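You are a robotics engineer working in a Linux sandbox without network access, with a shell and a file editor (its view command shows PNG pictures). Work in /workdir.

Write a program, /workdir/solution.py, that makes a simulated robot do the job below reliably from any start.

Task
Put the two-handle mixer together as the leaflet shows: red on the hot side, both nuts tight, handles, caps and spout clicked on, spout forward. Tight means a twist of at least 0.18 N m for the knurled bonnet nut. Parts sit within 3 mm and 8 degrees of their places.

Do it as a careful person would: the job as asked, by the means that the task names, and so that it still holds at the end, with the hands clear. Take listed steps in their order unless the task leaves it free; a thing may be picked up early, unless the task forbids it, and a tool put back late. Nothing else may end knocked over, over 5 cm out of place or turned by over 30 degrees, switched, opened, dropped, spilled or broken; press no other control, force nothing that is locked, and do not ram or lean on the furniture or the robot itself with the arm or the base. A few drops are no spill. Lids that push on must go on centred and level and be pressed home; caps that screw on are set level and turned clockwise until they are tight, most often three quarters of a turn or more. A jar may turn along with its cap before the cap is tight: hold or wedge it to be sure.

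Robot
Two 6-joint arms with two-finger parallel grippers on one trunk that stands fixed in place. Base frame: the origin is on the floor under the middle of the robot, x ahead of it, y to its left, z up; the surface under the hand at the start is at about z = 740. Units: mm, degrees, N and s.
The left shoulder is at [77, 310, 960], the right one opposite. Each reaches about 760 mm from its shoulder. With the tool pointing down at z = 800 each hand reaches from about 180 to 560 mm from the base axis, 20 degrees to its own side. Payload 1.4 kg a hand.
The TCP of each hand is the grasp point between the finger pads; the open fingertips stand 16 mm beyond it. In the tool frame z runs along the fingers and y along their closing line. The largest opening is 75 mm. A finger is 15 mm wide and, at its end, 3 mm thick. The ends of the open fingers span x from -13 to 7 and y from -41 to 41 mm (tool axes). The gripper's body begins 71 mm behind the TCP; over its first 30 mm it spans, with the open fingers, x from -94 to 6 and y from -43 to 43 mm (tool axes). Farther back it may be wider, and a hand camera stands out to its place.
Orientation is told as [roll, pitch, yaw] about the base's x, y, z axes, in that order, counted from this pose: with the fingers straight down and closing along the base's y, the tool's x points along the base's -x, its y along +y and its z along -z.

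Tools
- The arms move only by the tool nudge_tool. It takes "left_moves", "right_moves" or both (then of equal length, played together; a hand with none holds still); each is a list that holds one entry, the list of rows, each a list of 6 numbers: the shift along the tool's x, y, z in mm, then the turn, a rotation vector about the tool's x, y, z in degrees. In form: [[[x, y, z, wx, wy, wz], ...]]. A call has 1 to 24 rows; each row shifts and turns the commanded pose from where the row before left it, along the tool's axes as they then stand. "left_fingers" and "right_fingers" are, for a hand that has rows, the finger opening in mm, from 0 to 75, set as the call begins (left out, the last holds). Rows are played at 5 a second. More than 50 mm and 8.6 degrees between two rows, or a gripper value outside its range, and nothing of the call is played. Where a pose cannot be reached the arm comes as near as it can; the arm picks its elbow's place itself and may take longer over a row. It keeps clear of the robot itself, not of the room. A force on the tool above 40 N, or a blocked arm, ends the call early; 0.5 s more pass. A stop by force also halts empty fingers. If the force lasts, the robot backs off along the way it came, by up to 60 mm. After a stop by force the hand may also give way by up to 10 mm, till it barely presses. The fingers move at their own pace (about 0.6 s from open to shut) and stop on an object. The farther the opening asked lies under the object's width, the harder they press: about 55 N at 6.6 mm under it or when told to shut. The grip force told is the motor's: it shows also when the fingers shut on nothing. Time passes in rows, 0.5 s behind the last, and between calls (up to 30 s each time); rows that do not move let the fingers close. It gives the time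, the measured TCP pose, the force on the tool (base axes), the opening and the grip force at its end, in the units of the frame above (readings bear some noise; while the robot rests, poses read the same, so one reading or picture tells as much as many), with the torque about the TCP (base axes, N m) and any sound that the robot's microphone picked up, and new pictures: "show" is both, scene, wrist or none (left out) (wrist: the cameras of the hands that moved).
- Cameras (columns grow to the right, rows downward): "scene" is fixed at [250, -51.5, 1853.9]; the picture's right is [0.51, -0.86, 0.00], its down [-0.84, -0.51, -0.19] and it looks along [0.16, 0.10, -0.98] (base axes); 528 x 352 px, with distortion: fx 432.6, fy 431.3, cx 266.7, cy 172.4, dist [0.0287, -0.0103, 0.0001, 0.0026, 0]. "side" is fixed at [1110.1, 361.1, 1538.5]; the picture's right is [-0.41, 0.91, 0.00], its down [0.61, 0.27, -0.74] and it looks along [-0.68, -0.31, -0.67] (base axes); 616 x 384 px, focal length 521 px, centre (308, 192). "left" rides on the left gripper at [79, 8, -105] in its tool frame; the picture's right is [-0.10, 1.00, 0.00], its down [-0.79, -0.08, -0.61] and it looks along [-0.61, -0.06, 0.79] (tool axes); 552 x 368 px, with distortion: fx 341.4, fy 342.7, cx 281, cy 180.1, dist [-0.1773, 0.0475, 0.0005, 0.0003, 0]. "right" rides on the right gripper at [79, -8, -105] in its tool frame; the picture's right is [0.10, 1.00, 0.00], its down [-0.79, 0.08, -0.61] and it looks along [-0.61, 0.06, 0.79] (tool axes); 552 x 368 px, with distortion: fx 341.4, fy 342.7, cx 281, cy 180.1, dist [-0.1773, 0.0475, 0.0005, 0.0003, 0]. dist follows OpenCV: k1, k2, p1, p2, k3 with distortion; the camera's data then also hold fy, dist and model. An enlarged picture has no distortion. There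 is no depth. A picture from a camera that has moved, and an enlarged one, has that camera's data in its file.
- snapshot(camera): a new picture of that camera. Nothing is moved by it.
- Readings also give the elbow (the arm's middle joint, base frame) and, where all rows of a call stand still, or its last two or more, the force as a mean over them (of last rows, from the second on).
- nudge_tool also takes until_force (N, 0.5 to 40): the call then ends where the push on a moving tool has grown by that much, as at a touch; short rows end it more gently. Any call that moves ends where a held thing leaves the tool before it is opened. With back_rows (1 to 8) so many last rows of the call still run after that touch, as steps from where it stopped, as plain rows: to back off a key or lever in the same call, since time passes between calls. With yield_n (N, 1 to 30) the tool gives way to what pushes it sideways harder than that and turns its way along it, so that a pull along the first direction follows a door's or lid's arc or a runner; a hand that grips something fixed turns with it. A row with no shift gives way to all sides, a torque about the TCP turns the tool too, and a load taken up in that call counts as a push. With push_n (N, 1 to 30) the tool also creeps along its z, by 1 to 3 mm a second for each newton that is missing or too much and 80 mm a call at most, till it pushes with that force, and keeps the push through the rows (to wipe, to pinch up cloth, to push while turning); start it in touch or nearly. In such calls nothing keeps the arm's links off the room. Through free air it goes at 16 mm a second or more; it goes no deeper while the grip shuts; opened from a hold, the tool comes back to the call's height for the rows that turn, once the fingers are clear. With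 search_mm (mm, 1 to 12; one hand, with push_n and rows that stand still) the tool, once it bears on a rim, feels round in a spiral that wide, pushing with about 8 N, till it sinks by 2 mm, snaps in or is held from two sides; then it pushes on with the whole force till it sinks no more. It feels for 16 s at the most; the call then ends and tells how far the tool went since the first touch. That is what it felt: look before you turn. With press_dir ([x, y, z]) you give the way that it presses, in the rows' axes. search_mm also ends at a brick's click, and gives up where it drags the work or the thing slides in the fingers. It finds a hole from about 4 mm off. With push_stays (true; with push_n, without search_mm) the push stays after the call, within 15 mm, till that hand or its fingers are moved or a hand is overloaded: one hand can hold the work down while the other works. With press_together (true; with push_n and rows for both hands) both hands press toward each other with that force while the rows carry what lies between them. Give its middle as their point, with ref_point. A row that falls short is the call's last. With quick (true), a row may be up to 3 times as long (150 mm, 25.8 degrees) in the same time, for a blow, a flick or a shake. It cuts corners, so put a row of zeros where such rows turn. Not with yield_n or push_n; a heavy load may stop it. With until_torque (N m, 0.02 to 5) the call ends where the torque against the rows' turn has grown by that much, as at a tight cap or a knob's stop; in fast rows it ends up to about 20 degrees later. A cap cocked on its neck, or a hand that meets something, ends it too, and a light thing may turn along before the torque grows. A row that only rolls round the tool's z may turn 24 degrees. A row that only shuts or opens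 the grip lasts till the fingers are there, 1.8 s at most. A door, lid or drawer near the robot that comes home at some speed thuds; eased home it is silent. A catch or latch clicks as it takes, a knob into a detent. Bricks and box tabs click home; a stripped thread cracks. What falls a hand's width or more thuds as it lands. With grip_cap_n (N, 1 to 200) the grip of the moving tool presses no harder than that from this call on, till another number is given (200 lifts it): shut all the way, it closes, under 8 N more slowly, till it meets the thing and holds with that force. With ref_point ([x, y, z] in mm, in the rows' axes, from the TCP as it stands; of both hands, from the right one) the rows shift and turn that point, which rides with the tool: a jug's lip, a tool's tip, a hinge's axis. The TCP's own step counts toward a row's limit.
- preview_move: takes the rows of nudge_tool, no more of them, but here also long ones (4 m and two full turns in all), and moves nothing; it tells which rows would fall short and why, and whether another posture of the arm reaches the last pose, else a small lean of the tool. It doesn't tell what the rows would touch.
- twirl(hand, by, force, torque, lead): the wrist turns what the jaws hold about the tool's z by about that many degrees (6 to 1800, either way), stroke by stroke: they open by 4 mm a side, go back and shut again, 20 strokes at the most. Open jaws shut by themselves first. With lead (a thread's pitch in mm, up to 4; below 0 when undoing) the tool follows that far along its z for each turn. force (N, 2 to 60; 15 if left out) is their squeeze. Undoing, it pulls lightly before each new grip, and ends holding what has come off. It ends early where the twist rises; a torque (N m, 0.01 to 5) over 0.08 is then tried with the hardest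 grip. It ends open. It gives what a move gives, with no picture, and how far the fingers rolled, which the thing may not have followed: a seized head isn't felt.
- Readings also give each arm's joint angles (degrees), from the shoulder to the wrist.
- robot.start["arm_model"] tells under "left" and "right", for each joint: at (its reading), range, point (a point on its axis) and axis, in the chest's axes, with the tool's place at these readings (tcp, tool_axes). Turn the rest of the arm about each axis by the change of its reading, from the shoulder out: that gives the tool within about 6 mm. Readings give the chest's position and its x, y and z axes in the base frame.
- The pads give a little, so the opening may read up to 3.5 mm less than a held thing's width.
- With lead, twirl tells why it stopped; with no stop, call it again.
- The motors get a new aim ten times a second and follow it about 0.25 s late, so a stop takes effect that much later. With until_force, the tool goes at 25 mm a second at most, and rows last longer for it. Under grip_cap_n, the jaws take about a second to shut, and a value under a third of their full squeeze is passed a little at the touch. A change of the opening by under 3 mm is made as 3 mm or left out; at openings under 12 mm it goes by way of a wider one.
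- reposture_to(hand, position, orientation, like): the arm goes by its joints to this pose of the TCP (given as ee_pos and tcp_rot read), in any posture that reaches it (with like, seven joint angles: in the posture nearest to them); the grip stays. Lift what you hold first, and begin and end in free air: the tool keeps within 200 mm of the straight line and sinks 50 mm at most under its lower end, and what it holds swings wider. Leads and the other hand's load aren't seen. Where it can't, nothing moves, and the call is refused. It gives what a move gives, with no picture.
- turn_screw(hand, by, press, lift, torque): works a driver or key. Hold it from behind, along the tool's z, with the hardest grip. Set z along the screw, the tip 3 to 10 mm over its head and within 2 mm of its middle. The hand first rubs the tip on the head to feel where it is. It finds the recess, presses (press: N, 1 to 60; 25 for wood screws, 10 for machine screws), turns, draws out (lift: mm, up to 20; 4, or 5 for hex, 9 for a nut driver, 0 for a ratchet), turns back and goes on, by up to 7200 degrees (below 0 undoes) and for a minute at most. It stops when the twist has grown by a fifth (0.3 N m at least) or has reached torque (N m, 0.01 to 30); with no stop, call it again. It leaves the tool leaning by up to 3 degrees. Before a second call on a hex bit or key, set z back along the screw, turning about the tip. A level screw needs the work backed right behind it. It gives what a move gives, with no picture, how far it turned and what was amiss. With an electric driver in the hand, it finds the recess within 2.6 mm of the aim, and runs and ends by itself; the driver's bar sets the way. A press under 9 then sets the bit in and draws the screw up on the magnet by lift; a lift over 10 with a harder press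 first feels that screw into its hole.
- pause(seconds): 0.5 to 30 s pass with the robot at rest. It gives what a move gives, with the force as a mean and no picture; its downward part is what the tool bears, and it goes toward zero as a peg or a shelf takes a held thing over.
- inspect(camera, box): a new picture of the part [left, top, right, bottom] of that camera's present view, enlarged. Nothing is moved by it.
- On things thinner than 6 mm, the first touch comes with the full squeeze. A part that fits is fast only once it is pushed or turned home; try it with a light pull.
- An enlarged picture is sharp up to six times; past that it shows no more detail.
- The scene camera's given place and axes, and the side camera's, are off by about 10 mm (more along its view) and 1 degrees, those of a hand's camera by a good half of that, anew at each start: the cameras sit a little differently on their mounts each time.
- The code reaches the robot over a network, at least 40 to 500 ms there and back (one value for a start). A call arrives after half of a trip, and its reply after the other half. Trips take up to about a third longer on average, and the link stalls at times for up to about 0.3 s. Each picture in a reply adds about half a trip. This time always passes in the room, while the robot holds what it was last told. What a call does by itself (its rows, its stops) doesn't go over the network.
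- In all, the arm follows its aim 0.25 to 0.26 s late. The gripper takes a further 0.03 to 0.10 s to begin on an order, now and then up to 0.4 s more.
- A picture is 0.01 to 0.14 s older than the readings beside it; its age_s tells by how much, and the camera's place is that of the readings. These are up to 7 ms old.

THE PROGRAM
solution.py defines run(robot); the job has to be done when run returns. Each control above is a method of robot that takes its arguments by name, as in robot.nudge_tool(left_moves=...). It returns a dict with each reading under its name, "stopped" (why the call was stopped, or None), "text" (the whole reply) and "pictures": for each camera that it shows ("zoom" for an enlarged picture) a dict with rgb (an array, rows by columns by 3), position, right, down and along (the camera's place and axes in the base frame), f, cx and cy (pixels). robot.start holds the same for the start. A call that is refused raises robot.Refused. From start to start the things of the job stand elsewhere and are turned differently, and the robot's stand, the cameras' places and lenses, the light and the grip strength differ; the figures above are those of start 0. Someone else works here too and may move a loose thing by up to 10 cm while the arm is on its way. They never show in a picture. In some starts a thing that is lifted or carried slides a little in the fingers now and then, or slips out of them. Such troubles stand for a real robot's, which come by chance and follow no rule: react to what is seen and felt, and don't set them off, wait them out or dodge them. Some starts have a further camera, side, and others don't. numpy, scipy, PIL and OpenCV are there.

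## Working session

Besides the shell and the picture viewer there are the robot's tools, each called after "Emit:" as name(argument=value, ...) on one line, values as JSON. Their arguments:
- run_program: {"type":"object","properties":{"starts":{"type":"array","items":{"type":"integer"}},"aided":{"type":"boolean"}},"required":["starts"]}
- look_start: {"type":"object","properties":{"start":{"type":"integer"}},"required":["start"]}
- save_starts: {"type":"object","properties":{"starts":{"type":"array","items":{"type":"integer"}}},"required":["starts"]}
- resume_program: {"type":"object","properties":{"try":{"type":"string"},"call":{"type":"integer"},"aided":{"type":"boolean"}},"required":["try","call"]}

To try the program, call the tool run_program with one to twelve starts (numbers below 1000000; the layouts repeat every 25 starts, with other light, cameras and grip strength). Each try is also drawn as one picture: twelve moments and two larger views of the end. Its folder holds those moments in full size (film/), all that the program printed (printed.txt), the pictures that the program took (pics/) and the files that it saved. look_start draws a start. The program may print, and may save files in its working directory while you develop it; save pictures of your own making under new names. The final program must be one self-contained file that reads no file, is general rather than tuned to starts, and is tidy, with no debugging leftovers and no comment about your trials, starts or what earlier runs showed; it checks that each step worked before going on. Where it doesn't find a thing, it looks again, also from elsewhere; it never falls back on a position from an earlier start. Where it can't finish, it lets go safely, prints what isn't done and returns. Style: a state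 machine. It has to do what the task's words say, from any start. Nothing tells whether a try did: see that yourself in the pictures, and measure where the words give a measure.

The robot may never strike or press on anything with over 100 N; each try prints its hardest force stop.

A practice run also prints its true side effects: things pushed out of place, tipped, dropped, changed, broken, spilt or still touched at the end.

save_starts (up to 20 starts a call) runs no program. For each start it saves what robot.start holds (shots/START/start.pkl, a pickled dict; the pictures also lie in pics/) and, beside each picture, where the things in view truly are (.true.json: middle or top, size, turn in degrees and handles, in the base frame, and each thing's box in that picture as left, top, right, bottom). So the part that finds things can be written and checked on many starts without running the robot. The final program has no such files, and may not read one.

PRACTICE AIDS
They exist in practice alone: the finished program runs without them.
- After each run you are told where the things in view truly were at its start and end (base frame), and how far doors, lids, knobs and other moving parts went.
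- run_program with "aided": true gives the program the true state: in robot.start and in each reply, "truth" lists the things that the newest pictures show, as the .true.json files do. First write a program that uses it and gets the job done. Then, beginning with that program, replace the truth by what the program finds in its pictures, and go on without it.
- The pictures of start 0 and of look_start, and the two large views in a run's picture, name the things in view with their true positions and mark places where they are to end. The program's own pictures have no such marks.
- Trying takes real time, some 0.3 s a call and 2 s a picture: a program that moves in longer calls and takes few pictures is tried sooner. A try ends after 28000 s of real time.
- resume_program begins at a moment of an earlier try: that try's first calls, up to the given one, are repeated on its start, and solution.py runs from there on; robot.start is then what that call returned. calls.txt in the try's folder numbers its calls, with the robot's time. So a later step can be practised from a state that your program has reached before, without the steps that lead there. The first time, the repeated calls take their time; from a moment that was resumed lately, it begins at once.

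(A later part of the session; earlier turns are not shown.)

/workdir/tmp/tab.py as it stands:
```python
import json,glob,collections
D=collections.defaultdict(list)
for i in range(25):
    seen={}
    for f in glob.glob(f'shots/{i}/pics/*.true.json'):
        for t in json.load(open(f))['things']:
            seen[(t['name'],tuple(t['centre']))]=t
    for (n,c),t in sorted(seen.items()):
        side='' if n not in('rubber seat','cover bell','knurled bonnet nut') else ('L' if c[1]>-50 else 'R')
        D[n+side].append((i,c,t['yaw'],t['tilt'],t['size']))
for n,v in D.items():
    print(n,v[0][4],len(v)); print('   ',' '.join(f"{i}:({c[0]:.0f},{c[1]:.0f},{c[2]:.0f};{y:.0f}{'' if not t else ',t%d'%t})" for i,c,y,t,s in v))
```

```bash
cd /workdir; cat dev/shape.py dev/find0.py dev/vis0.py; python3 tmp/tab.py
```

```text
import cv2
from scipy.spatial import ConvexHull
def apply(T,P): return np.asarray(P,float)@T[:3,:3].T+T[:3,3]
def unit(v): return v/np.maximum(np.linalg.norm(v,axis=-1,keepdims=True),1e-9)
def corners(lo,hi): return np.array([[x,y,z] for x in (lo[0],hi[0]) for y in (lo[1],hi[1]) for z in (lo[2],hi[2])],float)
class Shape:
    def __init__(s):
        s.P=np.zeros((0,3));s.t=np.zeros((0,3));s.g=np.zeros(0,int);s.S=np.zeros((0,9));s.solids=[];s.n=0
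    def line(s,pts,step=2.,n=None):
        for a,b in zip(np.array(pts[:-1],float),np.array(pts[1:],float)):
            k=n or max(1,round(np.linalg.norm(b-a)/step));u=(np.arange(k)[:,None]+.5)/k
            s._add(a+u*(b-a),np.tile(unit(b-a),(k,1)))
        return s
    def _add(s,P,t): s.P=np.r_[s.P,P];s.t=np.r_[s.t,t];s.g=np.r_[s.g,[s.n]*len(P)];s.n+=1
    def ring(s,r,z,at=(0,0),arc=(0,360),n=40):
        a=np.radians(arc[0]+(arc[1]-arc[0])*(np.arange(n)+.5)/n);c,d=np.cos(a),np.sin(a)
        s._add(np.c_[at[0]+r*c,at[1]+r*d,z+0*a],np.c_[-d,c,0*a]);return s
    def tube(s,a,b,ra,rb,n=8):
        a,b=np.array(a,float),np.array(b,float);u=(np.arange(n)[:,None]+.5)/n;L=np.linalg.norm(b-a)
        s.S=np.r_[s.S,np.c_[a+u*(b-a),np.tile(unit(b-a),(n,1)),ra+u*(rb-ra),np.full(n,(rb-ra)/L),np.full(n,s.n)]];s.n+=2;return s
    def hull(s,pts,profile=None):
        s.solids.append((np.unique(ConvexHull(pts).equations.round(5),axis=0),profile));return s
    def turned(s,outer,bore=None,at=(0,0),n=8):
        for (r0,z0),(r1,z1) in zip(o[:-1],o[1:]):
            if z1-z0>2.4: s.tube([*at,z0],[*at,z1],r0,r1,n)
        r=o[:,0].max()
        return s.hull(corners([at[0]-r,at[1]-r,o[0,1]],[at[0]+r,at[1]+r,o[-1,1]]),(at,o,bore or (0,0)))
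    def contour(s,eye):
        C,a,r,k=s.S[:,:3],s.S[:,3:6],s.S[:,6:7],s.S[:,7:8]
        e=eye-C;h=(e*a).sum(1,keepdims=True);v=e-h*a;d=np.linalg.norm(v,axis=1,keepdims=True)+1e-9;v=v/d;w=np.cross(a,v)
        c=np.clip((r+k*h)/d,-1,1);n=np.sqrt(1-c*c);o=np.r_[c*v+n*w,c*v-n*w]
        g=s.S[:,8].astype(int)
        return np.r_[s.P,np.r_[C,C]+np.r_[r,r]*o],np.r_[s.t,unit(np.r_[a,a]+np.r_[k,k]*o)],np.r_[s.g,g,g+1]
    def hides(s,P,eye,m=.35):
        D=eye-P;out=np.zeros(len(P),bool)
        for E,prof in s.solids:
            a=D@E[:,:3].T;b=-(P@E[:,:3].T+E[:,3]+m);a[np.abs(a)<1e-9]=1e-9;u=b/a
            lo=np.where(a<0,u,0).max(1).clip(0);hi=np.where(a>0,u,1).min(1);i=np.nonzero((lo<hi)&~out)[0]
            if prof is not None and len(i):
                at,o,(rb,zb)=prof
                X=P[i,None]+D[i,None]*(lo[i,None]+(hi-lo)[i,None]*np.linspace(0,1,40)**1.5)[...,None]
                r=np.hypot(X[...,0]-at[0],X[...,1]-at[1]);z=X[...,2]
                R=np.minimum(np.interp(z-m,o[:,1],o[:,0]),np.interp(z+m,o[:,1],o[:,0]))
                i=i[((r<R-m)&((r>rb+m)|(z<zb-m)|(rb==0))).any(1)]
            out[i]=True
        return out
def twist(v): return pose(rv(v[3:6]),v[:3])
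def untwist(T): return np.r_[T[:3,3],rvec(T[:3,:3])]
def motion(P):
    """How points move for each of the six small motions of their frame (mm, degrees)."""
    J=np.zeros((len(P),3,6));J[:,:,:3]=np.eye(3)
    for k in range(3): J[:,:,3+k]=np.radians(np.cross(np.eye(3)[k],P))
    return J
class Picture:
    def __init__(s,d):
        s.rgb=np.asarray(d['rgb']);s.size=np.array(s.rgb.shape[1::-1]);s.f=np.array([d['f'],d.get('fy',d['f'])]);s.c=np.array([d['cx'],d['cy']])
        s.k=np.array(d.get('dist',np.zeros(5)),float);s.im=cv2.GaussianBlur(s.rgb.astype(np.float32),(0,0),.7);s.cache={}
    def project(s,X):
        x=X[...,:2]/np.maximum(X[...,2:],1.);x=x/np.maximum(1,np.linalg.norm(x,axis=-1,keepdims=True)/1.5);a,b=x[...,0],x[...,1];r=a*a+b*b;k=s.k;m=1+k[0]*r+k[1]*r*r
        return np.stack([a*m+2*k[2]*a*b+k[3]*(r+2*a*a),b*m+k[2]*(r+2*b*b)+2*k[3]*a*b],-1)*s.f+s.c
    def grain(s,blur):
        if 0 not in s.cache:
            gx,gy=(cv2.Sobel(s.im,cv2.CV_32F,*o,scale=1/8) for o in ((1,0),(0,1)))
            xx,yy,xy=(gx*gx).sum(2),(gy*gy).sum(2),(gx*gy).sum(2)
            top=cv2.dilate(xx+yy,np.ones((3,3)))+25
            s.cache[0]=np.dstack([(xx-yy)/top,2*xy/top])
        if blur not in s.cache: s.cache[blur]=cv2.GaussianBlur(s.cache[0],(0,0),blur)*np.sqrt(1+blur*blur)
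        return s.cache[blur]
def sample(im,u):
    u=u.astype(np.float32);return cv2.remap(im,u[...,0],u[...,1],cv2.INTER_LINEAR)
def outline(pic,shape,T,blockers=()):
    eye=inv(T)[:3,3];P,t,g=shape.contour(eye);X=apply(T,P);u=pic.project(X)
    ok=(X[:,2]>20)&(u>3).all(1)&(u<pic.size-4).all(1);ok[ok]=~shape.hides(P[ok],eye)
    for b,B in blockers: ok[ok]=~b.hides(apply(inv(B),X[ok]),inv(B)[:3,3],-.5)
    P,t,g,X,u=P[ok],t[ok],g[ok],X[ok],u[ok]
    d=unit(pic.project(apply(T,P+.1*t))-u);n=np.c_[-d[:,1],d[:,0]]
    M=np.swapaxes(T[:3,:3]@motion(P),1,2)
    J=np.swapaxes(pic.project(X[:,None]+.01*M)-u[:,None],1,2)*100
    return P,u,n,J,g
def refine(pic,shape,T,T0,info,blockers,reach=(3,2,2),noise=1.2):
    for R in reach:
        P,u,n,J,g=outline(pic,shape,T,blockers)
        if len(P)<12: return T,np.zeros((6,6)),0.
        k=np.arange(-R-1,R+1.1,.5);v=sample(pic.im,u[:,None]+n[:,None]*k[:,None]);e=np.linalg.norm(v[:,2:]-v[:,:-2],axis=2)
        l,m,r=e[:,:-2],e[:,1:-1],e[:,2:];at=k[2:-2]+.25*(l-r)/np.minimum(l-2*m+r,-1e-3)
        good=((m>=l)&(m>r))*m*m/(m*m+64)*(m/(m.max(1,keepdims=True)+1e-3))
        A=np.einsum('ni,nij->nj',n,J);d=np.zeros(6);e0=untwist(inv(T)@T0);rows=np.arange(len(P))
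        for s in (R*.6,R*.4,R*.3,.5):
            res=at-(A@d)[:,None];w=good/(1+(res/s)**2)**2;j=w.argmax(1);w=w[rows,j]/noise**2
            H=A.T@(A*w[:,None]);d=np.linalg.solve(H+info,A.T@(w*at[rows,j])+info@e0)
        T=T@twist(d)
    return T,H,agreement(pic,shape,T,blockers)
def agreement(pic,shape,T,blockers=()):
    P,u,n,J,g=outline(pic,shape,T,blockers)
    if len(P)<12: return 0.
    v=sample(pic.grain(0),u[None])[0];return float(np.mean(v[:,0]*(n[:,0]**2-n[:,1]**2)+v[:,1]*2*n[:,0]*n[:,1]))
def locate(pic,shape,T0,cov,blockers=(),count=1500,tries=4):
    rng=np.random.default_rng(0);info=np.linalg.inv(cov);L=np.linalg.cholesky(cov)
    P,u,n,J,g=outline(pic,shape,T0,blockers)
    if len(P)<12: return T0,np.zeros((6,6)),0.
    i=rng.permutation(len(P))[:250];P,u,n,J=P[i],u[i],n[i],J[i];way=np.c_[n[:,0]**2-n[:,1]**2,2*n[:,0]*n[:,1]].astype(np.float32)
    B=(J@L).reshape(-1,6);val,vec=np.linalg.eigh(B.T@B/len(P));px=np.sqrt(np.maximum(val,1e-9));L=L@vec
    Z=rng.normal(size=(count,6))*1.2;Z[0]=0;span=px.max()/4
    while True:
        D=Z@L.T;Rm=Rot.from_rotvec(np.radians(D[:,3:])).as_matrix()
        X=(P@np.swapaxes(T0[:3,:3]@Rm,1,2)+(D[:,:3]@T0[:3,:3].T+T0[:3,3])[:,None]).astype(np.float32)
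        blur=max([0]+[b for b in (1,2,3,4,6) if b<=span*.8])
        sc=(sample(pic.grain(blur),pic.project(X))*way).sum(2).mean(1)-.004*(Z*Z).sum(1)
        best=[]
        for j in np.argsort(-sc)[:300]:
            if not best or np.linalg.norm((Z[best]-Z[j])*px,axis=1).min()>max(span*.7,1.5): best.append(j)
            if len(best)==24: break
        if span<1: break
        Z=Z[best];Z=np.r_[Z,Z[(rng.random(count)**2*len(Z)).astype(int)]+rng.normal(size=(count,6))*np.minimum(span/px,.6)];span*=.6
    out=[refine(pic,shape,T0@twist(L@Z[j]),T0,info,blockers) for j in best[:tries]]
    def worth(o): e=untwist(inv(T0)@o[0]);return o[2]-.004*e@info@e
    return max(out,key=worth)
"""Dev-time measuring: bundle adjustment of wrist pictures over SIFT tracks."""
import sys,pickle,cv2,numpy as np
sys.path.insert(0,'/workdir/dev')
from kin import *
np.set_printoptions(precision=2,suppress=True,linewidth=170)
def load(run):
    L=pickle.load(open(f'/workdir/runs/{run}/log.pkl','rb'));out=[];last={}
    for i,(n,kw,d,t) in enumerate(L):
        last.update({k:v for k,v in d.items() if k!='pictures'})
        for c,p in d['pictures'].items():
            p=dict(p);p['rgb']=cv2.imdecode(p['jpg'],1)[...,::-1].copy();p['cam']=kw['camera'] if c=='zoom' else c;p['zoom']=c=='zoom';p['call']=i;p['read']=dict(last);p['tag']=t
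            R=np.c_[p['right'],p['down'],p['along']];U,_,V=np.linalg.svd(R);p['T']=pose(U@V,p['position']);out.append(p)
    return out
def K(p): return np.array([[p['f'],0,p['cx']],[0,p.get('fy',p['f']),p['cy']],[0,0,1.]])
def norm(p,uv): return cv2.undistortPointsIter(np.asarray(uv,float).reshape(-1,1,2),K(p),np.array(p.get('dist',[0]*5),float),None,None,(3,30,1e-9)).reshape(-1,2)
def proj(p,T,P):
    X=(np.atleast_2d(P)-T[:3,3])@T[:3,:3];x=X[:,:2]/X[:,2:];k=p.get('dist',[0]*5);r=(x*x).sum(1,keepdims=True)
    a,b=x[:,:1],x[:,1:]
    x=x*(1+k[0]*r+k[1]*r*r)+np.c_[2*k[2]*a*b+k[3]*(r+2*a*a),k[2]*(r+2*b*b)+2*k[3]*a*b]
    return x*[p['f'],p.get('fy',p['f'])]+[p['cx'],p['cy']]
def on_plane(p,T,uv,z):
    d=np.c_[norm(p,uv),np.ones(len(np.atleast_2d(uv)))]@T[:3,:3].T
    return T[:3,3]+d*((z-T[2,3])/d[:,2:])
blue banded handle [44.0, 44.0, 31.0] 25
    0:(525,-340,759;-90) 1:(525,-290,759;-90) 2:(525,-290,759;-90) 3:(525,-290,759;-90) 4:(525,-390,759;-90) 5:(525,-290,759;-90) 6:(525,-290,759;-90) 7:(525,-390,759;-90) 8:(525,-290,759;-90) 9:(525,-373,759;-91) 10:(523,-288,759;-87) 11:(525,-277,759;-86) 12:(529,-282,759;-92) 13:(525,-340,759;-90) 14:(525,-290,759;-90) 15:(525,-290,759;-90) 16:(561,-384,759;-94) 17:(525,-240,759;-90) 18:(525,-290,759;-90) 19:(526,-388,759;-91) 20:(525,-390,759;-90) 21:(525,-390,759;-90) 22:(525,-290,759;-90) 23:(525,-390,759;-90) 24:(525,-290,759;-90)
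cold cartridge [23.0, 23.0, 62.0] 25
    0:(600,-315,775;-90) 1:(600,-265,775;-90) 2:(600,-265,775;-90) 3:(600,-265,775;-90) 4:(600,-365,775;-90) 5:(600,-265,775;-90) 6:(600,-265,775;-90) 7:(600,-365,775;-90) 8:(600,-265,775;-90) 9:(600,-349,775;-91) 10:(597,-260,775;-87) 11:(598,-247,775;-86) 12:(605,-260,775;-92) 13:(600,-315,775;-90) 14:(600,-265,775;-90) 15:(600,-265,775;-90) 16:(637,-365,775;-94) 17:(600,-215,775;-90) 18:(600,-265,775;-90) 19:(602,-363,775;-91) 20:(600,-365,775;-90) 21:(600,-365,775;-90) 22:(600,-265,775;-90) 23:(600,-365,775;-90) 24:(600,-265,775;-90)
cold index cap [22.0, 22.0, 16.0] 25
    0:(465,-280,752;140) 1:(404,-132,748;-98) 2:(473,-150,749;100,t14) 3:(457,-241,752;37) 4:(380,-325,748;-26) 5:(384,-129,748;22) 6:(395,-226,750;98,t15) 7:(385,-348,748;-13) 8:(464,-235,752;40) 9:(450,-273,752;-117) 10:(423,-191,752;7) 11:(417,-194,752;-87) 12:(396,-170,748;-179) 13:(382,-216,748;-17) 14:(384,-196,748;-84) 15:(296,-166,748;82) 16:(499,-267,752;49) 17:(424,-125,752;-31) 18:(425,-276,752;86) 19:(383,-366,748;106) 20:(466,-240,748;147) 21:(381,-341,748;-92) 22:(395,-278,750;101,t15) 23:(395,-259,750;-112,t15) 24:(381,-280,748;41)
cover bellR [50.0, 50.0, 49.0] 25
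    0:(525,-260,768;-90) 1:(525,-210,768;-90) 2:(525,-210,768;-90) 3:(525,-210,768;-90) 4:(525,-310,768;-90) 5:(525,-210,768;-90) 6:(525,-210,768;-90) 7:(525,-310,768;-90) 8:(525,-210,768;-90) 9:(526,-293,768;-91) 10:(519,-208,768;-87) 11:(519,-198,768;-86) 12:(532,-202,768;-92) 13:(525,-260,768;-90) 14:(525,-210,768;-90) 15:(525,-210,768;-90) 16:(566,-305,768;-94) 17:(525,-160,768;-90) 18:(525,-210,768;-90) 19:(527,-308,768;-91) 20:(525,-310,768;-90) 21:(525,-310,768;-90) 22:(525,-210,768;-90) 23:(525,-310,768;-90) 24:(525,-210,768;-90)
cover bellL [50.0, 50.0, 49.0] 25
    0:(525,290,768;-90) 1:(525,340,768;-90) 2:(525,340,768;-90) 3:(525,340,768;-90) 4:(525,240,768;-90) 5:(525,340,768;-90) 6:(525,340,768;-90) 7:(525,240,768;-90) 8:(546,349,768;-93) 9:(538,247,768;-88) 10:(532,339,768;-91) 11:(525,340,768;-90) 12:(525,340,768;-90) 13:(525,290,768;-90) 14:(525,340,768;-90) 15:(525,340,768;-90) 16:(575,240,768;-90) 17:(533,399,768;-93) 18:(539,346,768;-90) 19:(525,240,768;-90) 20:(525,240,768;-90) 21:(525,240,768;-90) 22:(538,339,768;-102) 23:(525,240,768;-90) 24:(525,340,768;-90)
drain lift rod [14.0, 14.0, 100.0] 25
    0:(600,160,794;-90) 1:(600,210,794;-90) 2:(600,210,794;-90) 3:(600,210,794;-90) 4:(600,110,794;-90) 5:(600,210,794;-90) 6:(600,210,794;-90) 7:(600,110,794;-90) 8:(613,215,794;-93) 9:(616,119,794;-88) 10:(605,208,794;-91) 11:(600,210,794;-90) 12:(600,210,794;-90) 13:(600,160,794;-90) 14:(600,210,794;-90) 15:(600,210,794;-90) 16:(650,110,794;-90) 17:(600,265,794;-93) 18:(613,216,794;-90) 19:(600,110,794;-90) 20:(600,110,794;-90) 21:(600,110,794;-90) 22:(584,196,794;-102) 23:(600,110,794;-90) 24:(600,210,794;-90)
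faucet body [250.0, 110.0, 86.0] 25
    0:(537,-52,783;-128) 1:(540,-10,783;-99) 2:(515,19,783;-96) 3:(544,4,783;-119) 4:(508,-144,783;15) 5:(521,-7,783;-95) 6:(553,19,783;78) 7:(519,-95,783;18) 8:(532,11,783;-82) 9:(538,-135,783;-10) 10:(527,17,783;-102) 11:(533,14,783;-77) 12:(508,3,783;-87) 13:(495,-61,783;-92) 14:(541,12,783;75) 15:(561,20,783;-90) 16:(553,-110,783;-147) 17:(500,67,783;-85) 18:(517,10,783;-95) 19:(529,-125,783;-151) 20:(521,-73,783;47) 21:(523,-106,783;41) 22:(554,-4,783;58) 23:(513,-91,783;-96) 24:(518,21,783;-94)
faucet fittings tray [220.0, 240.0, 28.0] 16
    0:(525,-320,754;-90) 1:(525,-270,754;-90) 3:(525,-270,754;-90) 4:(525,-370,754;-90) 7:(525,-370,754;-90) 8:(525,-270,754;-90) 9:(525,-353,754;-91) 11:(523,-258,754;-86) 14:(525,-270,754;-90) 15:(525,-270,754;-90) 16:(562,-365,754;-94) 18:(525,-270,754;-90) 19:(527,-368,754;-91) 20:(525,-370,754;-90) 21:(525,-370,754;-90) 23:(525,-370,754;-90)
faucet spout [30.0, 99.0, 116.0] 25
    0:(564,-385,801;-90,t2) 1:(564,-335,801;-90,t2) 2:(564,-335,801;-90,t2) 3:(564,-335,801;-90,t2) 4:(564,-435,801;-90,t2) 5:(564,-335,801;-90,t2) 6:(564,-335,801;-90,t2) 7:(564,-435,801;-90,t2) 8:(564,-335,801;-90,t2) 9:(563,-418,801;-91,t2) 10:(564,-331,801;-87,t2) 11:(566,-320,801;-86,t2) 12:(566,-329,801;-92,t2) 13:(564,-385,801;-90,t2) 14:(564,-335,801;-90,t2) 15:(564,-335,801;-90,t2) 16:(596,-432,801;-94,t2) 17:(564,-285,801;-90,t2) 18:(564,-335,801;-90,t2) 19:(565,-433,801;-91,t2) 20:(564,-435,801;-90,t2) 21:(564,-435,801;-90,t2) 22:(564,-335,801;-90,t2) 23:(564,-435,801;-90,t2) 24:(564,-335,801;-90,t2)
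hot cartridge [23.0, 23.0, 62.0] 25
    0:(600,230,775;-90) 1:(600,280,775;-90) 2:(600,280,775;-90) 3:(600,280,775;-90) 4:(600,180,775;-90) 5:(600,280,775;-90) 6:(600,280,775;-90) 7:(600,180,775;-90) 8:(618,285,775;-93) 9:(614,189,775;-88) 10:(606,278,775;-91) 11:(600,280,775;-90) 12:(600,280,775;-90) 13:(600,230,775;-90) 14:(600,280,775;-90) 15:(600,280,775;-90) 16:(650,180,775;-90) 17:(604,335,775;-93) 18:(613,286,775;-90) 19:(600,180,775;-90) 20:(600,180,775;-90) 21:(600,180,775;-90) 22:(599,265,775;-102) 23:(600,180,775;-90) 24:(600,280,775;-90)
hot index cap [22.0, 22.0, 16.0] 25
    0:(459,366,748;37) 1:(418,357,752;-177) 2:(405,411,748;-12) 3:(290,350,748;129) 4:(336,259,748;42) 5:(343,310,748;-31) 6:(344,414,748;106) 7:(330,312,748;46) 8:(453,378,752;22) 9:(330,215,748;-95) 10:(374,426,748;28) 11:(395,327,750;-162,t14) 12:(326,297,748;36) 13:(247,269,748;120) 14:(364,393,748;122) 15:(304,412,748;-157) 16:(417,304,748;18) 17:(261,343,748;106) 18:(288,326,748;-94) 19:(362,327,748;-22) 20:(370,236,748;-109) 21:(425,321,748;-113) 22:(396,361,748;141) 23:(398,300,748;-3) 24:(304,295,748;63)
knurled bonnet nutR [33.0, 33.0, 17.0] 25
    0:(383,-313,748;151) 1:(450,-270,752;-90) 2:(382,-175,748;-101) 3:(389,-168,748;163) 4:(444,-336,752;-78) 5:(427,-252,752;-9) 6:(448,-281,752;8) 7:(450,-370,752;-90) 8:(383,-297,748;-100) 9:(465,-330,752;-1) 10:(466,-248,752;4) 11:(448,-263,752;-86) 12:(432,-257,752;108) 13:(434,-268,752;83) 14:(450,-270,752;-90) 15:(424,-257,752;-13) 16:(487,-359,752;-94) 17:(380,-183,748;176) 18:(342,-133,748;101) 19:(430,-288,752;164) 20:(383,-335,748;7) 21:(440,-347,752;157) 22:(462,-240,752;31) 23:(440,-383,752;46) 24:(403,-139,748;28)
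knurled bonnet nutL [33.0, 33.0, 17.0] 25
    0:(441,205,752;18) 1:(450,280,752;-90) 2:(381,190,748;0) 3:(375,220,748;0) 4:(289,105,748;-28) 5:(450,280,752;-90) 6:(381,236,748;20) 7:(382,61,748;120) 8:(453,277,752;80) 9:(377,40,748;4) 10:(378,283,748;-65) 11:(376,249,748;3) 12:(429,268,752;-148) 13:(450,230,752;-90) 14:(381,188,748;-176) 15:(444,261,752;-10) 16:(427,76,748;133) 17:(444,315,752;3) 18:(441,274,752;127) 19:(377,92,748;-147) 20:(293,200,748;154) 21:(379,67,748;-113) 22:(441,303,752;-135) 23:(389,36,748;36) 24:(425,288,752;-30)
red banded handle [44.0, 44.0, 31.0] 25
    0:(529,220,759;28) 1:(530,185,759;-111) 2:(496,196,759;-94) 3:(477,245,759;153) 4:(498,118,759;121) 5:(508,186,759;44) 6:(495,233,759;-60) 7:(531,92,759;-70) 8:(546,200,759;-170) 9:(495,46,755;178) 10:(530,259,759;-91) 11:(549,214,759;101) 12:(501,224,759;103) 13:(462,161,759;-120) 14:(508,219,759;-136) 15:(512,222,759;114) 16:(510,48,755;-7) 17:(526,254,759;-77) 18:(556,199,759;116) 19:(525,160,759;-90) 20:(512,154,759;81) 21:(498,131,759;38) 22:(462,234,759;163) 23:(525,160,759;-90) 24:(506,227,759;172)
rubber seatL [16.0, 16.0, 10.0] 25
    0:(442,146,749;-10) 1:(396,196,745;156) 2:(395,251,745;8) 3:(378,278,745;-34) 4:(505,190,749;108) 5:(442,161,745;7) 6:(377,142,745;-177) 7:(425,136,749;63) 8:(375,165,745;30) 9:(439,48,745;68) 10:(385,189,745;-92) 11:(437,278,749;72) 12:(423,202,749;59) 13:(411,88,745;178) 14:(429,140,745;68) 15:(378,168,745;-157) 16:(474,152,749;-43) 17:(382,187,745;121) 18:(394,147,745;-125) 19:(434,142,749;104) 20:(376,102,745;-23) 21:(395,205,745;-110) 22:(387,299,745;-69) 23:(375,200,745;-147) 24:(416,182,749;2)
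rubber seatR [16.0, 16.0, 10.0] 25
    0:(445,-380,749;-90) 1:(445,-330,749;-90) 2:(445,-330,749;-90) 3:(445,-330,749;-90) 4:(445,-430,749;-90) 5:(445,-330,749;-90) 6:(445,-330,749;-90) 7:(445,-430,749;-90) 8:(445,-330,749;-90) 9:(444,-411,749;-91) 10:(445,-332,749;-87) 11:(448,-323,749;-86) 12:(448,-320,749;-92) 13:(445,-380,749;-90) 14:(445,-330,749;-90) 15:(445,-330,749;-90) 16:(478,-419,749;-94) 17:(445,-280,749;-90) 18:(445,-330,749;-90) 19:(446,-427,749;-91) 20:(445,-430,749;-90) 21:(445,-430,749;-90) 22:(445,-330,749;-90) 23:(445,-430,749;-90) 24:(445,-330,749;-90)
faucet tray [220.0, 240.0, 29.0] 9
    2:(525,280,754;-90) 5:(525,280,754;-90) 6:(525,280,754;-90) 10:(531,279,754;-91) 12:(525,280,754;-90) 13:(525,230,754;-90) 17:(529,339,754;-93) 22:(525,280,754;-102) 24:(525,280,754;-90)
```

View /workdir/start0/pics/000_scene.png

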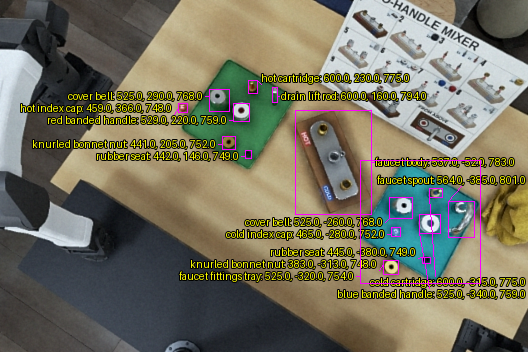

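```bash
cd /workdir; cat dev/dims.py dev/armfit2.py dev/e4.py; cat tmp/mm.py tmp/mz.py; ls runs/*/pics | head -80; cat shots/0/pics/000_scene.true.json | head -c 1500
```

```text
import sys;sys.path.insert(0,'/workdir/dev')
from vis0 import *
exec(open('/workdir/dev/shape.py').read())
from scipy.optimize import least_squares
def tw(v): return pose(rv(v[3:6]),v[:3])
def body(d):
    s=Shape();H=d['H'];D=d['D'];y=d['y'];W=d['wx'];bx,by=d['bx'],d['by']
    s.hull(corners([-124,-54,0],[124,54,H-1]))
    s.line([[-bx,-by,d['bz']],[bx,-by,d['bz']],[bx,by,d['bz']],[-bx,by,d['bz']],[-bx,-by,d['bz']]],n=20)
    for k in (-1,1):
        x0,x1=k*d['l0'],k*d['l1']
        s.line([[x0,d['ly0'],H],[x1,d['ly0'],H],[x1,d['ly1'],H],[x0,d['ly1'],H],[x0,d['ly0'],H]],n=8)
        x0,x1=k*d['s0'],k*d['s1'];f=d['sy']
        s.line([[x0,f,d['sz0']],[x1,f,d['sz0']],[x1,f,d['sz1']],[x0,f,d['sz1']],[x0,f,d['sz0']]],n=8)
        s.turned([(d['wr'],D),(d['wr'],d['wz']-14),(d['wr2'],d['wz']-13),(d['wr2'],d['wz']-1)],(9,60),at=(k*W,y))
        s.ring(d['wi'],d['wiz'],(k*W,y));s.ring(d['wo'],d['wz'],(k*W,y));s.ring(d['wr'],D,(k*W,y))
        s.line([[-d['dx'],y+k*d['dy'],d['dz']],[d['dx'],y+k*d['dy'],d['dz']]],n=30)
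    s.hull(corners([-80,y-28,H],[80,y+28,D]))
    s.turned([(d['cr'],D),(d['cr'],d['cz']-1)],(9.5,55),at=(0,y));s.ring(d['ci'],d['ciz'],(0,y));s.ring(d['co'],d['cz'],(0,y));s.ring(d['cr'],D,(0,y))
    s.turned([(d['gr'],D),(d['gr'],d['gz'])],(3,55),at=(0,d['gy']));s.ring(d['gr'],d['gz'],(0,d['gy']))
    return s
BODY=dict(H=36,D=50,y=8,wx=76,bx=124.3,by=54.3,bz=35,l0=58,l1=102,ly0=-50,ly1=-30,s0=60,s1=100,sy=-55.3,sz0=10,sz1=26,wr=12,wr2=12,wz=86,wi=9,wiz=85,wo=11.5,dx=70,dy=29,dz=49,cr=15,cz=76,ci=9.5,ciz=75,co=14,gr=6,gz=78,gy=30)
def getviews():
    P,X=pickle.load(open('/workdir/tmp/ba0.pkl','rb'))
    Z=[p for p in load('007_start0') if p['zoom']];n=len(P)
    for z in Z:
        b=min(P[-15:],key=lambda p:np.linalg.norm(p['T']-z['T']));z['Tb']=b['Tb'];z['n']=b['n']
    return [p for p in P+Z if p['n']>60],X
def world(Tb,x):
    T=Tb.copy();T[:3,3]=(T[:3,3]-[500,0,800])*(1+x[6]/100);T=tw(x)@T;T[:3,3]+=[500,0,800];return T
def draw(p,T,items,sc=2):
    im=cv2.resize(p['rgb'],None,fx=sc,fy=sc,interpolation=cv2.INTER_CUBIC)
    for s,O in items:
        C=inv(O)@T;P,t,g=s.contour(C[:3,3]);P=P[~s.hides(P,C[:3,3])];P=P[apply(inv(C),P)[:,2]>20]
        for u in (proj(p,C,P)+.5)*sc-.5:
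            if np.abs(u).max()<5000: cv2.circle(im,tuple(int(v) for v in u*16),16,(255,0,255),-1,cv2.LINE_AA,4)
    return im[::-1,::-1]
def save(ims,cols,f='/workdir/tmp/a.png'):
    h=max(i.shape[0] for i in ims);w=max(i.shape[1] for i in ims);M=np.zeros((h*((len(ims)+cols-1)//cols),w*cols,3),np.uint8)
    for j,i in enumerate(ims): M[j//cols*h:j//cols*h+i.shape[0],j%cols*w:j%cols*w+i.shape[1]]=i
    cv2.imwrite(f,M[...,::-1])
def match(p,C,s,R):
    P,t,g=s.contour(C[:3,3]);u=proj(p,C,P);d=unit(proj(p,C,P+.1*t)-u);n=np.c_[-d[:,1],d[:,0]]
    X=apply(inv(C),P)
    ok=~s.hides(P,C[:3,3])&(X[:,2]>30)&(np.abs(X[:,:2]/X[:,2:])<1.1).all(1)&(u>R+2).all(1)&(u<np.array(p['rgb'].shape[1::-1])-R-2).all(1)
    i=np.nonzero(ok)[0]
    if len(i)<10: return None
    if 'f32' not in p: p['f32']=cv2.GaussianBlur(p['rgb'].astype(np.float32),(0,0),.7)
    k=np.arange(-R-1,R+1.1,.5);G=(u[i,None]+n[i,None]*k[:,None]).astype(np.float32)
    v=cv2.remap(p['f32'],G[...,0],G[...,1],cv2.INTER_CUBIC);e=np.linalg.norm(v[:,2:]-v[:,:-2],axis=2);k=k[1:-1]
    pk=(e[:,1:-1]>=e[:,2:])&(e[:,1:-1]>=e[:,:-2]);sc=e[:,1:-1]*pk*np.exp(-k[1:-1]**2/(2*(R*.6)**2));j=sc.argmax(1)+1;a=np.arange(len(i))
    l,m,r=e[a,j-1],e[a,j],e[a,j+1];off=k[j]+.25*(l-r)/np.minimum(l-2*m+r,-1e-6)
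    dark=v.max(2).min(1)
    ok=(m>8)&(sc.max(1)>0)
    return i[ok],(u[i]+n[i]*off[:,None])[ok],n[i][ok]
if __name__=='__main__':
    V,X=getviews();x=np.array([-5.13,-1.17,-14.07,-0.45,1.57,2.1,1.8])
    B=pose(rv([0,0,-128]),[537,-52,740]);Z=[p for p in V if p['zoom']]
    save([draw(p,world(p['Tb'],x),[(body(BODY),B)],1.4) for p in [V[8],V[30],Z[0],Z[3]]],2)
def fit(V,x,make,d,O,free,gauge,Rs,pose_free=False):
    """make(d) -> shape. Returns gauge, dims, pose."""
    d=dict(d)
    for R in Rs:
        s=make(d);M=[]
        for p in V:
            m=match(p,inv(O)@world(p['Tb'],x),s,R*(2 if p['zoom'] else 1))
            if m: M.append((p,m))
        ng=7 if gauge else 0
        def res(v):
            e=dict(d);e.update(zip(free,v[10:]));s=make(e);out=[];Q=pose(np.eye(3),v[7:10]*pose_free)@O
            for p,(i,u,n) in M:
                C=inv(Q)@world(p['Tb'],v[:7] if gauge else x);P=s.contour(C[:3,3])[0][i]
                out.append(((proj(p,C,P)-u)*n).sum(1)/(2 if p['zoom'] else 1))
            return np.concatenate(out)
        v=np.r_[x,0,0,0,[d[k] for k in free]];r=res(v);J=np.zeros((len(r),len(v)))
        for k in range(len(v)):
            if (k<7 and not gauge) or (7<=k<10 and not pose_free): continue
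            w=v.copy();w[k]+=.01;J[:,k]=(res(w)-r)/.01
        dv=np.zeros(len(v));lam=np.full(len(v),1.);
        if gauge==1: lam[6]=1e6
        if pose_free==2: lam[9]=1e6
        for it in range(8):
            w=1/(1+((r+J@dv)/(R*.25))**2);dv=-np.linalg.solve(J.T@(J*w[:,None])+np.diag(lam),J.T@(w*r))
        v=v+dv;x=v[:7];d.update(zip(free,v[10:]));O=pose(np.eye(3),v[7:10])@O
    print('med',np.median(np.abs(r)),len(r),'gauge',x,'pose',O[:3,3],{k:round(float(d[k]),2) for k in free})
    return x,d,O
exec(open('/workdir/dev/find0.py').read())
def seat(d):
    s=Shape().turned([(d['r'],0),(d['r'],9)],(3,0));s.ring(d['rt'],d['zt']);s.ring(d['rb'],d['zb']);return s
def cap(d):
    s=Shape().turned([(d['p'],0),(d['p'],d['z1']),(d['r'],d['z1']),(d['r'],d['z2']),(d['rt'],16)]);s.ring(d['r'],d['z1']);s.ring(d['r'],d['z2']);s.ring(d['rt'],16);s.ring(d['p'],d['z0']);return s
def nut(d):
    s=Shape().turned([(d['r'],0),(d['r'],16)],(d['h'],0));s.ring(d['rt'],17);s.ring(d['h'],17);s.ring(d['r'],d['z0']);return s
def bell(d):
    s=Shape().turned([(d['r0'],0),(d['r1'],d['z1']),(d['rt'],49)],(d['h'],0));s.ring(d['rt'],49);s.ring(d['h'],49);s.ring(d['r1'],d['z1']);s.ring(d['r0'],d['z0']);return s
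def handle(d):
    s=Shape().turned([(8,0),(8,d['z0']),(d['r'],d['z0']),(d['r'],d['z1']),(d['rb'],d['z1']),(d['rb'],d['z2']),(d['r'],d['z2']),(d['r'],30),(d['rt'],31)],(d['h'],d['zh']))
    for r,z in [('r','z0'),('rb','z1'),('r','z2'),('h','zh')]: s.ring(d[r],d[z])
    s.ring(d['rt'],31);s.ring(d['hc'],31);return s
def cart(d):
    s=Shape().turned([(d['r0'],0),(d['r0'],d['z1']),(d['rf'],d['z1']),(d['rf'],d['z2']),(d['r1'],d['z2']),(d['r1'],d['z3']),(d['r2'],d['z3']),(d['r2'],61)])
    for r,z in [('rf','z1'),('rf','z2'),('r1','z2'),('r1','z3'),('r2','z3'),('rt','zt')]: s.ring(d[r],d[z],n=24)
    return s
def rod(d):
    s=Shape().turned([(d['r'],25),(d['r'],d['z1']),(d['rk'],d['z1']),(d['rk'],d['z2'])],n=16);s.ring(d['rk'],d['z1'],n=24);s.ring(d['rt'],100,n=24);s.ring(d['rk'],d['z2'],n=24);return s
PARTS=dict(seat=(seat,dict(r=8,rt=7.5,zt=9.5,rb=7.5,zb=.5),[(442,146,744),(445,-380,744)]),
cap=(cap,dict(p=8,z1=7,r=11,z2=14.5,rt=9.7,z0=.5),[(459,366,740),(465,-280,744)]),
nut=(nut,dict(r=16.3,h=6.5,rt=15.7,z0=0),[(441,205,744),(383,-313,740)]),
bell=(bell,dict(r0=25,r1=21,z1=45,rt=17.5,h=6.5,z0=0),[(525,290,744),(525,-260,744)]),
handle=(handle,dict(z0=7,r=21.7,z1=16,rb=20.5,z2=23,rt=21,h=8.3,zh=23,hc=9.5),[(529,220,744),(525,-340,744)]),
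cart=(cart,dict(r0=8,z1=21,rf=11.5,z2=24.5,r1=5.7,z3=44,r2=4,rt=3.3,zt=62),[(600,230,744),(600,-315,744)]),
rod=(rod,dict(r=2.3,z1=85,rk=7,z2=98,rt=5),[(600,160,744)]))
import sys;sys.path.insert(0,'/workdir/dev')
from dims import *
P,X=pickle.load(open('/workdir/tmp/ba0.pkl','rb'));gx=np.load('/workdir/tmp/gauge.npy')
P=[p for p in P if p['n']>140]
def grav(h,q):
    T,pts,axs=fk(h,q,True)
    com=[(pts[1]+pts[2])/2,(pts[2]+pts[3])/2,pts[3],pts[4],T[:3,3]-100*T[:3,2]-40*T[:3,0]];m=[1.4,1.0,.45,.4,.7]
    return np.array([sum(axs[j]@np.cross(com[k]-pts[j],[0,0,-9.81*m[k]]) for k in range(max(j-1,0),5))/1000 for j in range(6)])
for p in P:
    h=p['cam'];p['Tr']=read_pose(p['read'],h);p['q']=ik(h,p['Tr'])[0];p['M']=inv(p['Tr'])@p['T'];p['g']=grav(h,p['q']);p['W']=world(p['Tb'],gx)
def tool(a,p,mode):
    return tw(a[18:24]*('b' in mode))@fk(p['cam'],p['q']+a[:6]+a[6:12]*p['g']*('g' in mode))@tw(a[24:30]*('t' in mode))

for h in SIDE:
  Q=[p for p in P if p['cam']==h]
  for mode in ['b','gb']:
    def res(a,prior=True):
        out=[]
        for p in Q:
            M=tool(a,p,mode)@p['M']@tw(a[12:18]);out.append(np.r_[p['W'][:3,3]-M[:3,3],3*rvec(p['W'][:3,:3]@M[:3,:3].T)])
        if not prior: return np.array(out)
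        s=np.r_[[3]*6,[1]*6,[5]*3,[.5]*3,[15]*3,[.01]*3,[1]*6]
        return np.r_[np.ravel(out),a/s*.5]
    a=least_squares(res,np.zeros(30),max_nfev=30,loss='soft_l1').x;e=res(a,False)
    print(h,mode,'mad',1.5*np.median(np.abs(e),0)/[1,1,1,3,3,3],'\n  dq',a[:6],'flex',a[6:12],'\n  mount',a[12:18],'base',a[18:24])
    if mode=='gb':
        print([round(float(v),3) for v in a[:21]])
        for p,r in zip(Q,e):
            if np.abs(r).max()>1.6: print('    ',p['call'],p['n'],p['q'],p['g'][3:],r/[1,1,1,3,3,3])
def main(R):
    A=Arm(R,'left');B=Arm(R,'right')
    B.go(pose(aim(0,0),[400,-110,900]),fingers=40,tail=2)
    A.go(pose(aim(-90,48),[390,90,910]),tail=2,show='wrist')
    R.inspect(camera='left',box=[210,120,350,214])
    B.go(pose(aim(60,0),[400,-110,900]),fingers=40,tail=2)
    R.snapshot(camera='left');R.inspect(camera='left',box=[210,120,350,214])
    B.go(pose(aim(0,0),[400,-110,880]),fingers=0,tail=3)
    R.snapshot(camera='left')
    R.inspect(camera='right',box=[220,120,340,200])
    B.go(pose(aim(0,0),[400,-110,880]),fingers=20,tail=3)
    R.inspect(camera='right',box=[200,110,360,216])
    A.go(pose(aim(-90,48),[380,230,940]),tail=2,show='wrist')
    R.inspect(camera='scene',box=[230,170,380,320])
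import sys
from PIL import Image, ImageDraw
out=sys.argv[1]; cols=int(sys.argv[2]); sc=float(sys.argv[3]); fs=sys.argv[4:]
ims=[]
for f in fs:
    im=Image.open(f).convert('RGB')
    if sc!=1: im=im.resize((int(im.size[0]*sc),int(im.size[1]*sc)),Image.LANCZOS)
    ImageDraw.Draw(im).text((3,3),'/'.join(f.split('/')[-3::2]),fill=(255,0,255)); ims.append(im)
W=max(i.size[0] for i in ims);H=max(i.size[1] for i in ims)
M=Image.new('RGB',(W*cols,H*((len(ims)+cols-1)//cols)))
for j,im in enumerate(ims): M.paste(im,((j%cols)*W,(j//cols)*H))
M.save(out)
import sys
from PIL import Image, ImageDraw
out=sys.argv[1]; cols=int(sys.argv[2]); sc=float(sys.argv[3]); fs=sys.argv[4:]
ims=[]
for f in fs:
    im=Image.open(f).convert('RGB').rotate(180)
    if sc!=1: im=im.resize((int(im.size[0]*sc),int(im.size[1]*sc)),Image.LANCZOS)
    ImageDraw.Draw(im).text((3,3),'/'.join(f.split('/')[-3::2]),fill=(255,0,255)); ims.append(im)
W=max(i.size[0] for i in ims);H=max(i.size[1] for i in ims)
M=Image.new('RGB',(W*cols,H*((len(ims)+cols-1)//cols)))
for j,im in enumerate(ims): M.paste(im,((j%cols)*W,(j//cols)*H))
M.save(out)
runs/003_start0/pics:
000_left.json
000_left.png
000_right.json
000_right.png
000_scene.json
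000_scene.png
000_side.json
000_side.png
001_zoom.json
001_zoom.png
002_zoom.json
002_zoom.png
003_zoom.json
003_zoom.png
004_zoom.json
004_zoom.png
005_zoom.json
005_zoom.png
006_zoom.json
006_zoom.png
007_zoom.json
007_zoom.png
008_zoom.json
008_zoom.png
009_zoom.json
009_zoom.png
010_zoom.json
010_zoom.png

runs/004_start0/pics:
000_left.json
000_left.png
000_right.json
000_right.png
000_scene.json
000_scene.png
000_side.json
000_side.png
001_left.json
001_left.png
022_left.json
022_left.png
023_left.json
023_left.png
025_left.json
025_left.png
026_left.json
026_left.png
026_scene.json
026_scene.png
027_side.json
027_side.png
028_zoom.json
028_zoom.png
029_left.json
029_left.png
030_left.json
030_left.png
031_right.json
031_right.png
033_right.json
033_right.png

runs/005_start0/pics:
000_left.json
000_left.png
000_right.json
000_right.png
000_scene.json
000_scene.png
000_side.json
000_side.png
001_left.json
001_left.png
002_left.json
002_left.png
003_left.json
003_left.png
005_left.json
{"time_s": 0.0, "things": [{"name": "faucet body", "centre": [537.0, -52.0, 783.0], "size": [250.0, 110.0, 86.0], "yaw": -128.0, "tilt": 0, "foot_top_z": [740.0, 826.0], "box": [295, 110, 371, 214]}, {"name": "rubber seat", "centre": [442.0, 146.0, 749.0], "size": [16.0, 16.0, 10.0], "yaw": -10.0, "tilt": 0, "foot_top_z": [744.0, 754.0], "box": [245, 150, 251, 158]}, {"name": "hot cartridge", "centre": [600.0, 230.0, 775.0], "size": [23.0, 23.0, 62.0], "yaw": -90.0, "tilt": 0, "foot_top_z": [744.0, 806.0], "box": [248, 80, 257, 93]}, {"name": "cover bell", "centre": [525.0, 290.0, 768.0], "size": [50.0, 50.0, 49.0], "yaw": -90.0, "tilt": 0, "foot_top_z": [744.0, 793.0], "box": [209, 89, 229, 111]}, {"name": "rubber seat", "centre": [445.0, -380.0, 749.0], "size": [16.0, 16.0, 10.0], "yaw":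 -90.0, "tilt": 0, "foot_top_z": [744.0, 754.0], "box": [422, 257, 430, 263]}, {"name": "cold cartridge", "centre": [600.0, -315.0, 775.0], "size": [23.0, 23.0, 62.0], "yaw": -90.0, "tilt": 0, "foot_top_z": [744.0, 806.0], "box": [429, 188, 442, 197]}, {"name": "cover bell", "centre": [525.0, -260.0, 768.0], "size": [50.0, 50.0, 49.0], "yaw": -90.0, "tilt": 0, "foot_top_z": [744.0, 793.0], "box": [389, 197, 412, 218]}, {"name": "drain lift rod", "centre": [600.0, 160.0, 794.0], "size": [14.0, 14.0, 100.0], "yaw": -90.0, "tilt": 0, "foot_top_z": [744.0, 844.0], "box": [272, 87, 277, 102]}, {"name": "knurled bonnet nut", "centre": [441.0, 205.0, 752.0], "size": [33.0, 33.0, 17.0], "yaw": 18.0,
```

```bash
cd /workdir; ls runs/003_start0/pics/*.png | wc -l; python3 tmp/mm.py tmp/a.png 3 0.9 runs/003_start0/pics/00[1-9]_zoom.png; python3 tmp/mz.py tmp/b.png 3 0.9 $(ls runs/007_start0/pics/*zoom.png | head -9)
```

```text
14
```

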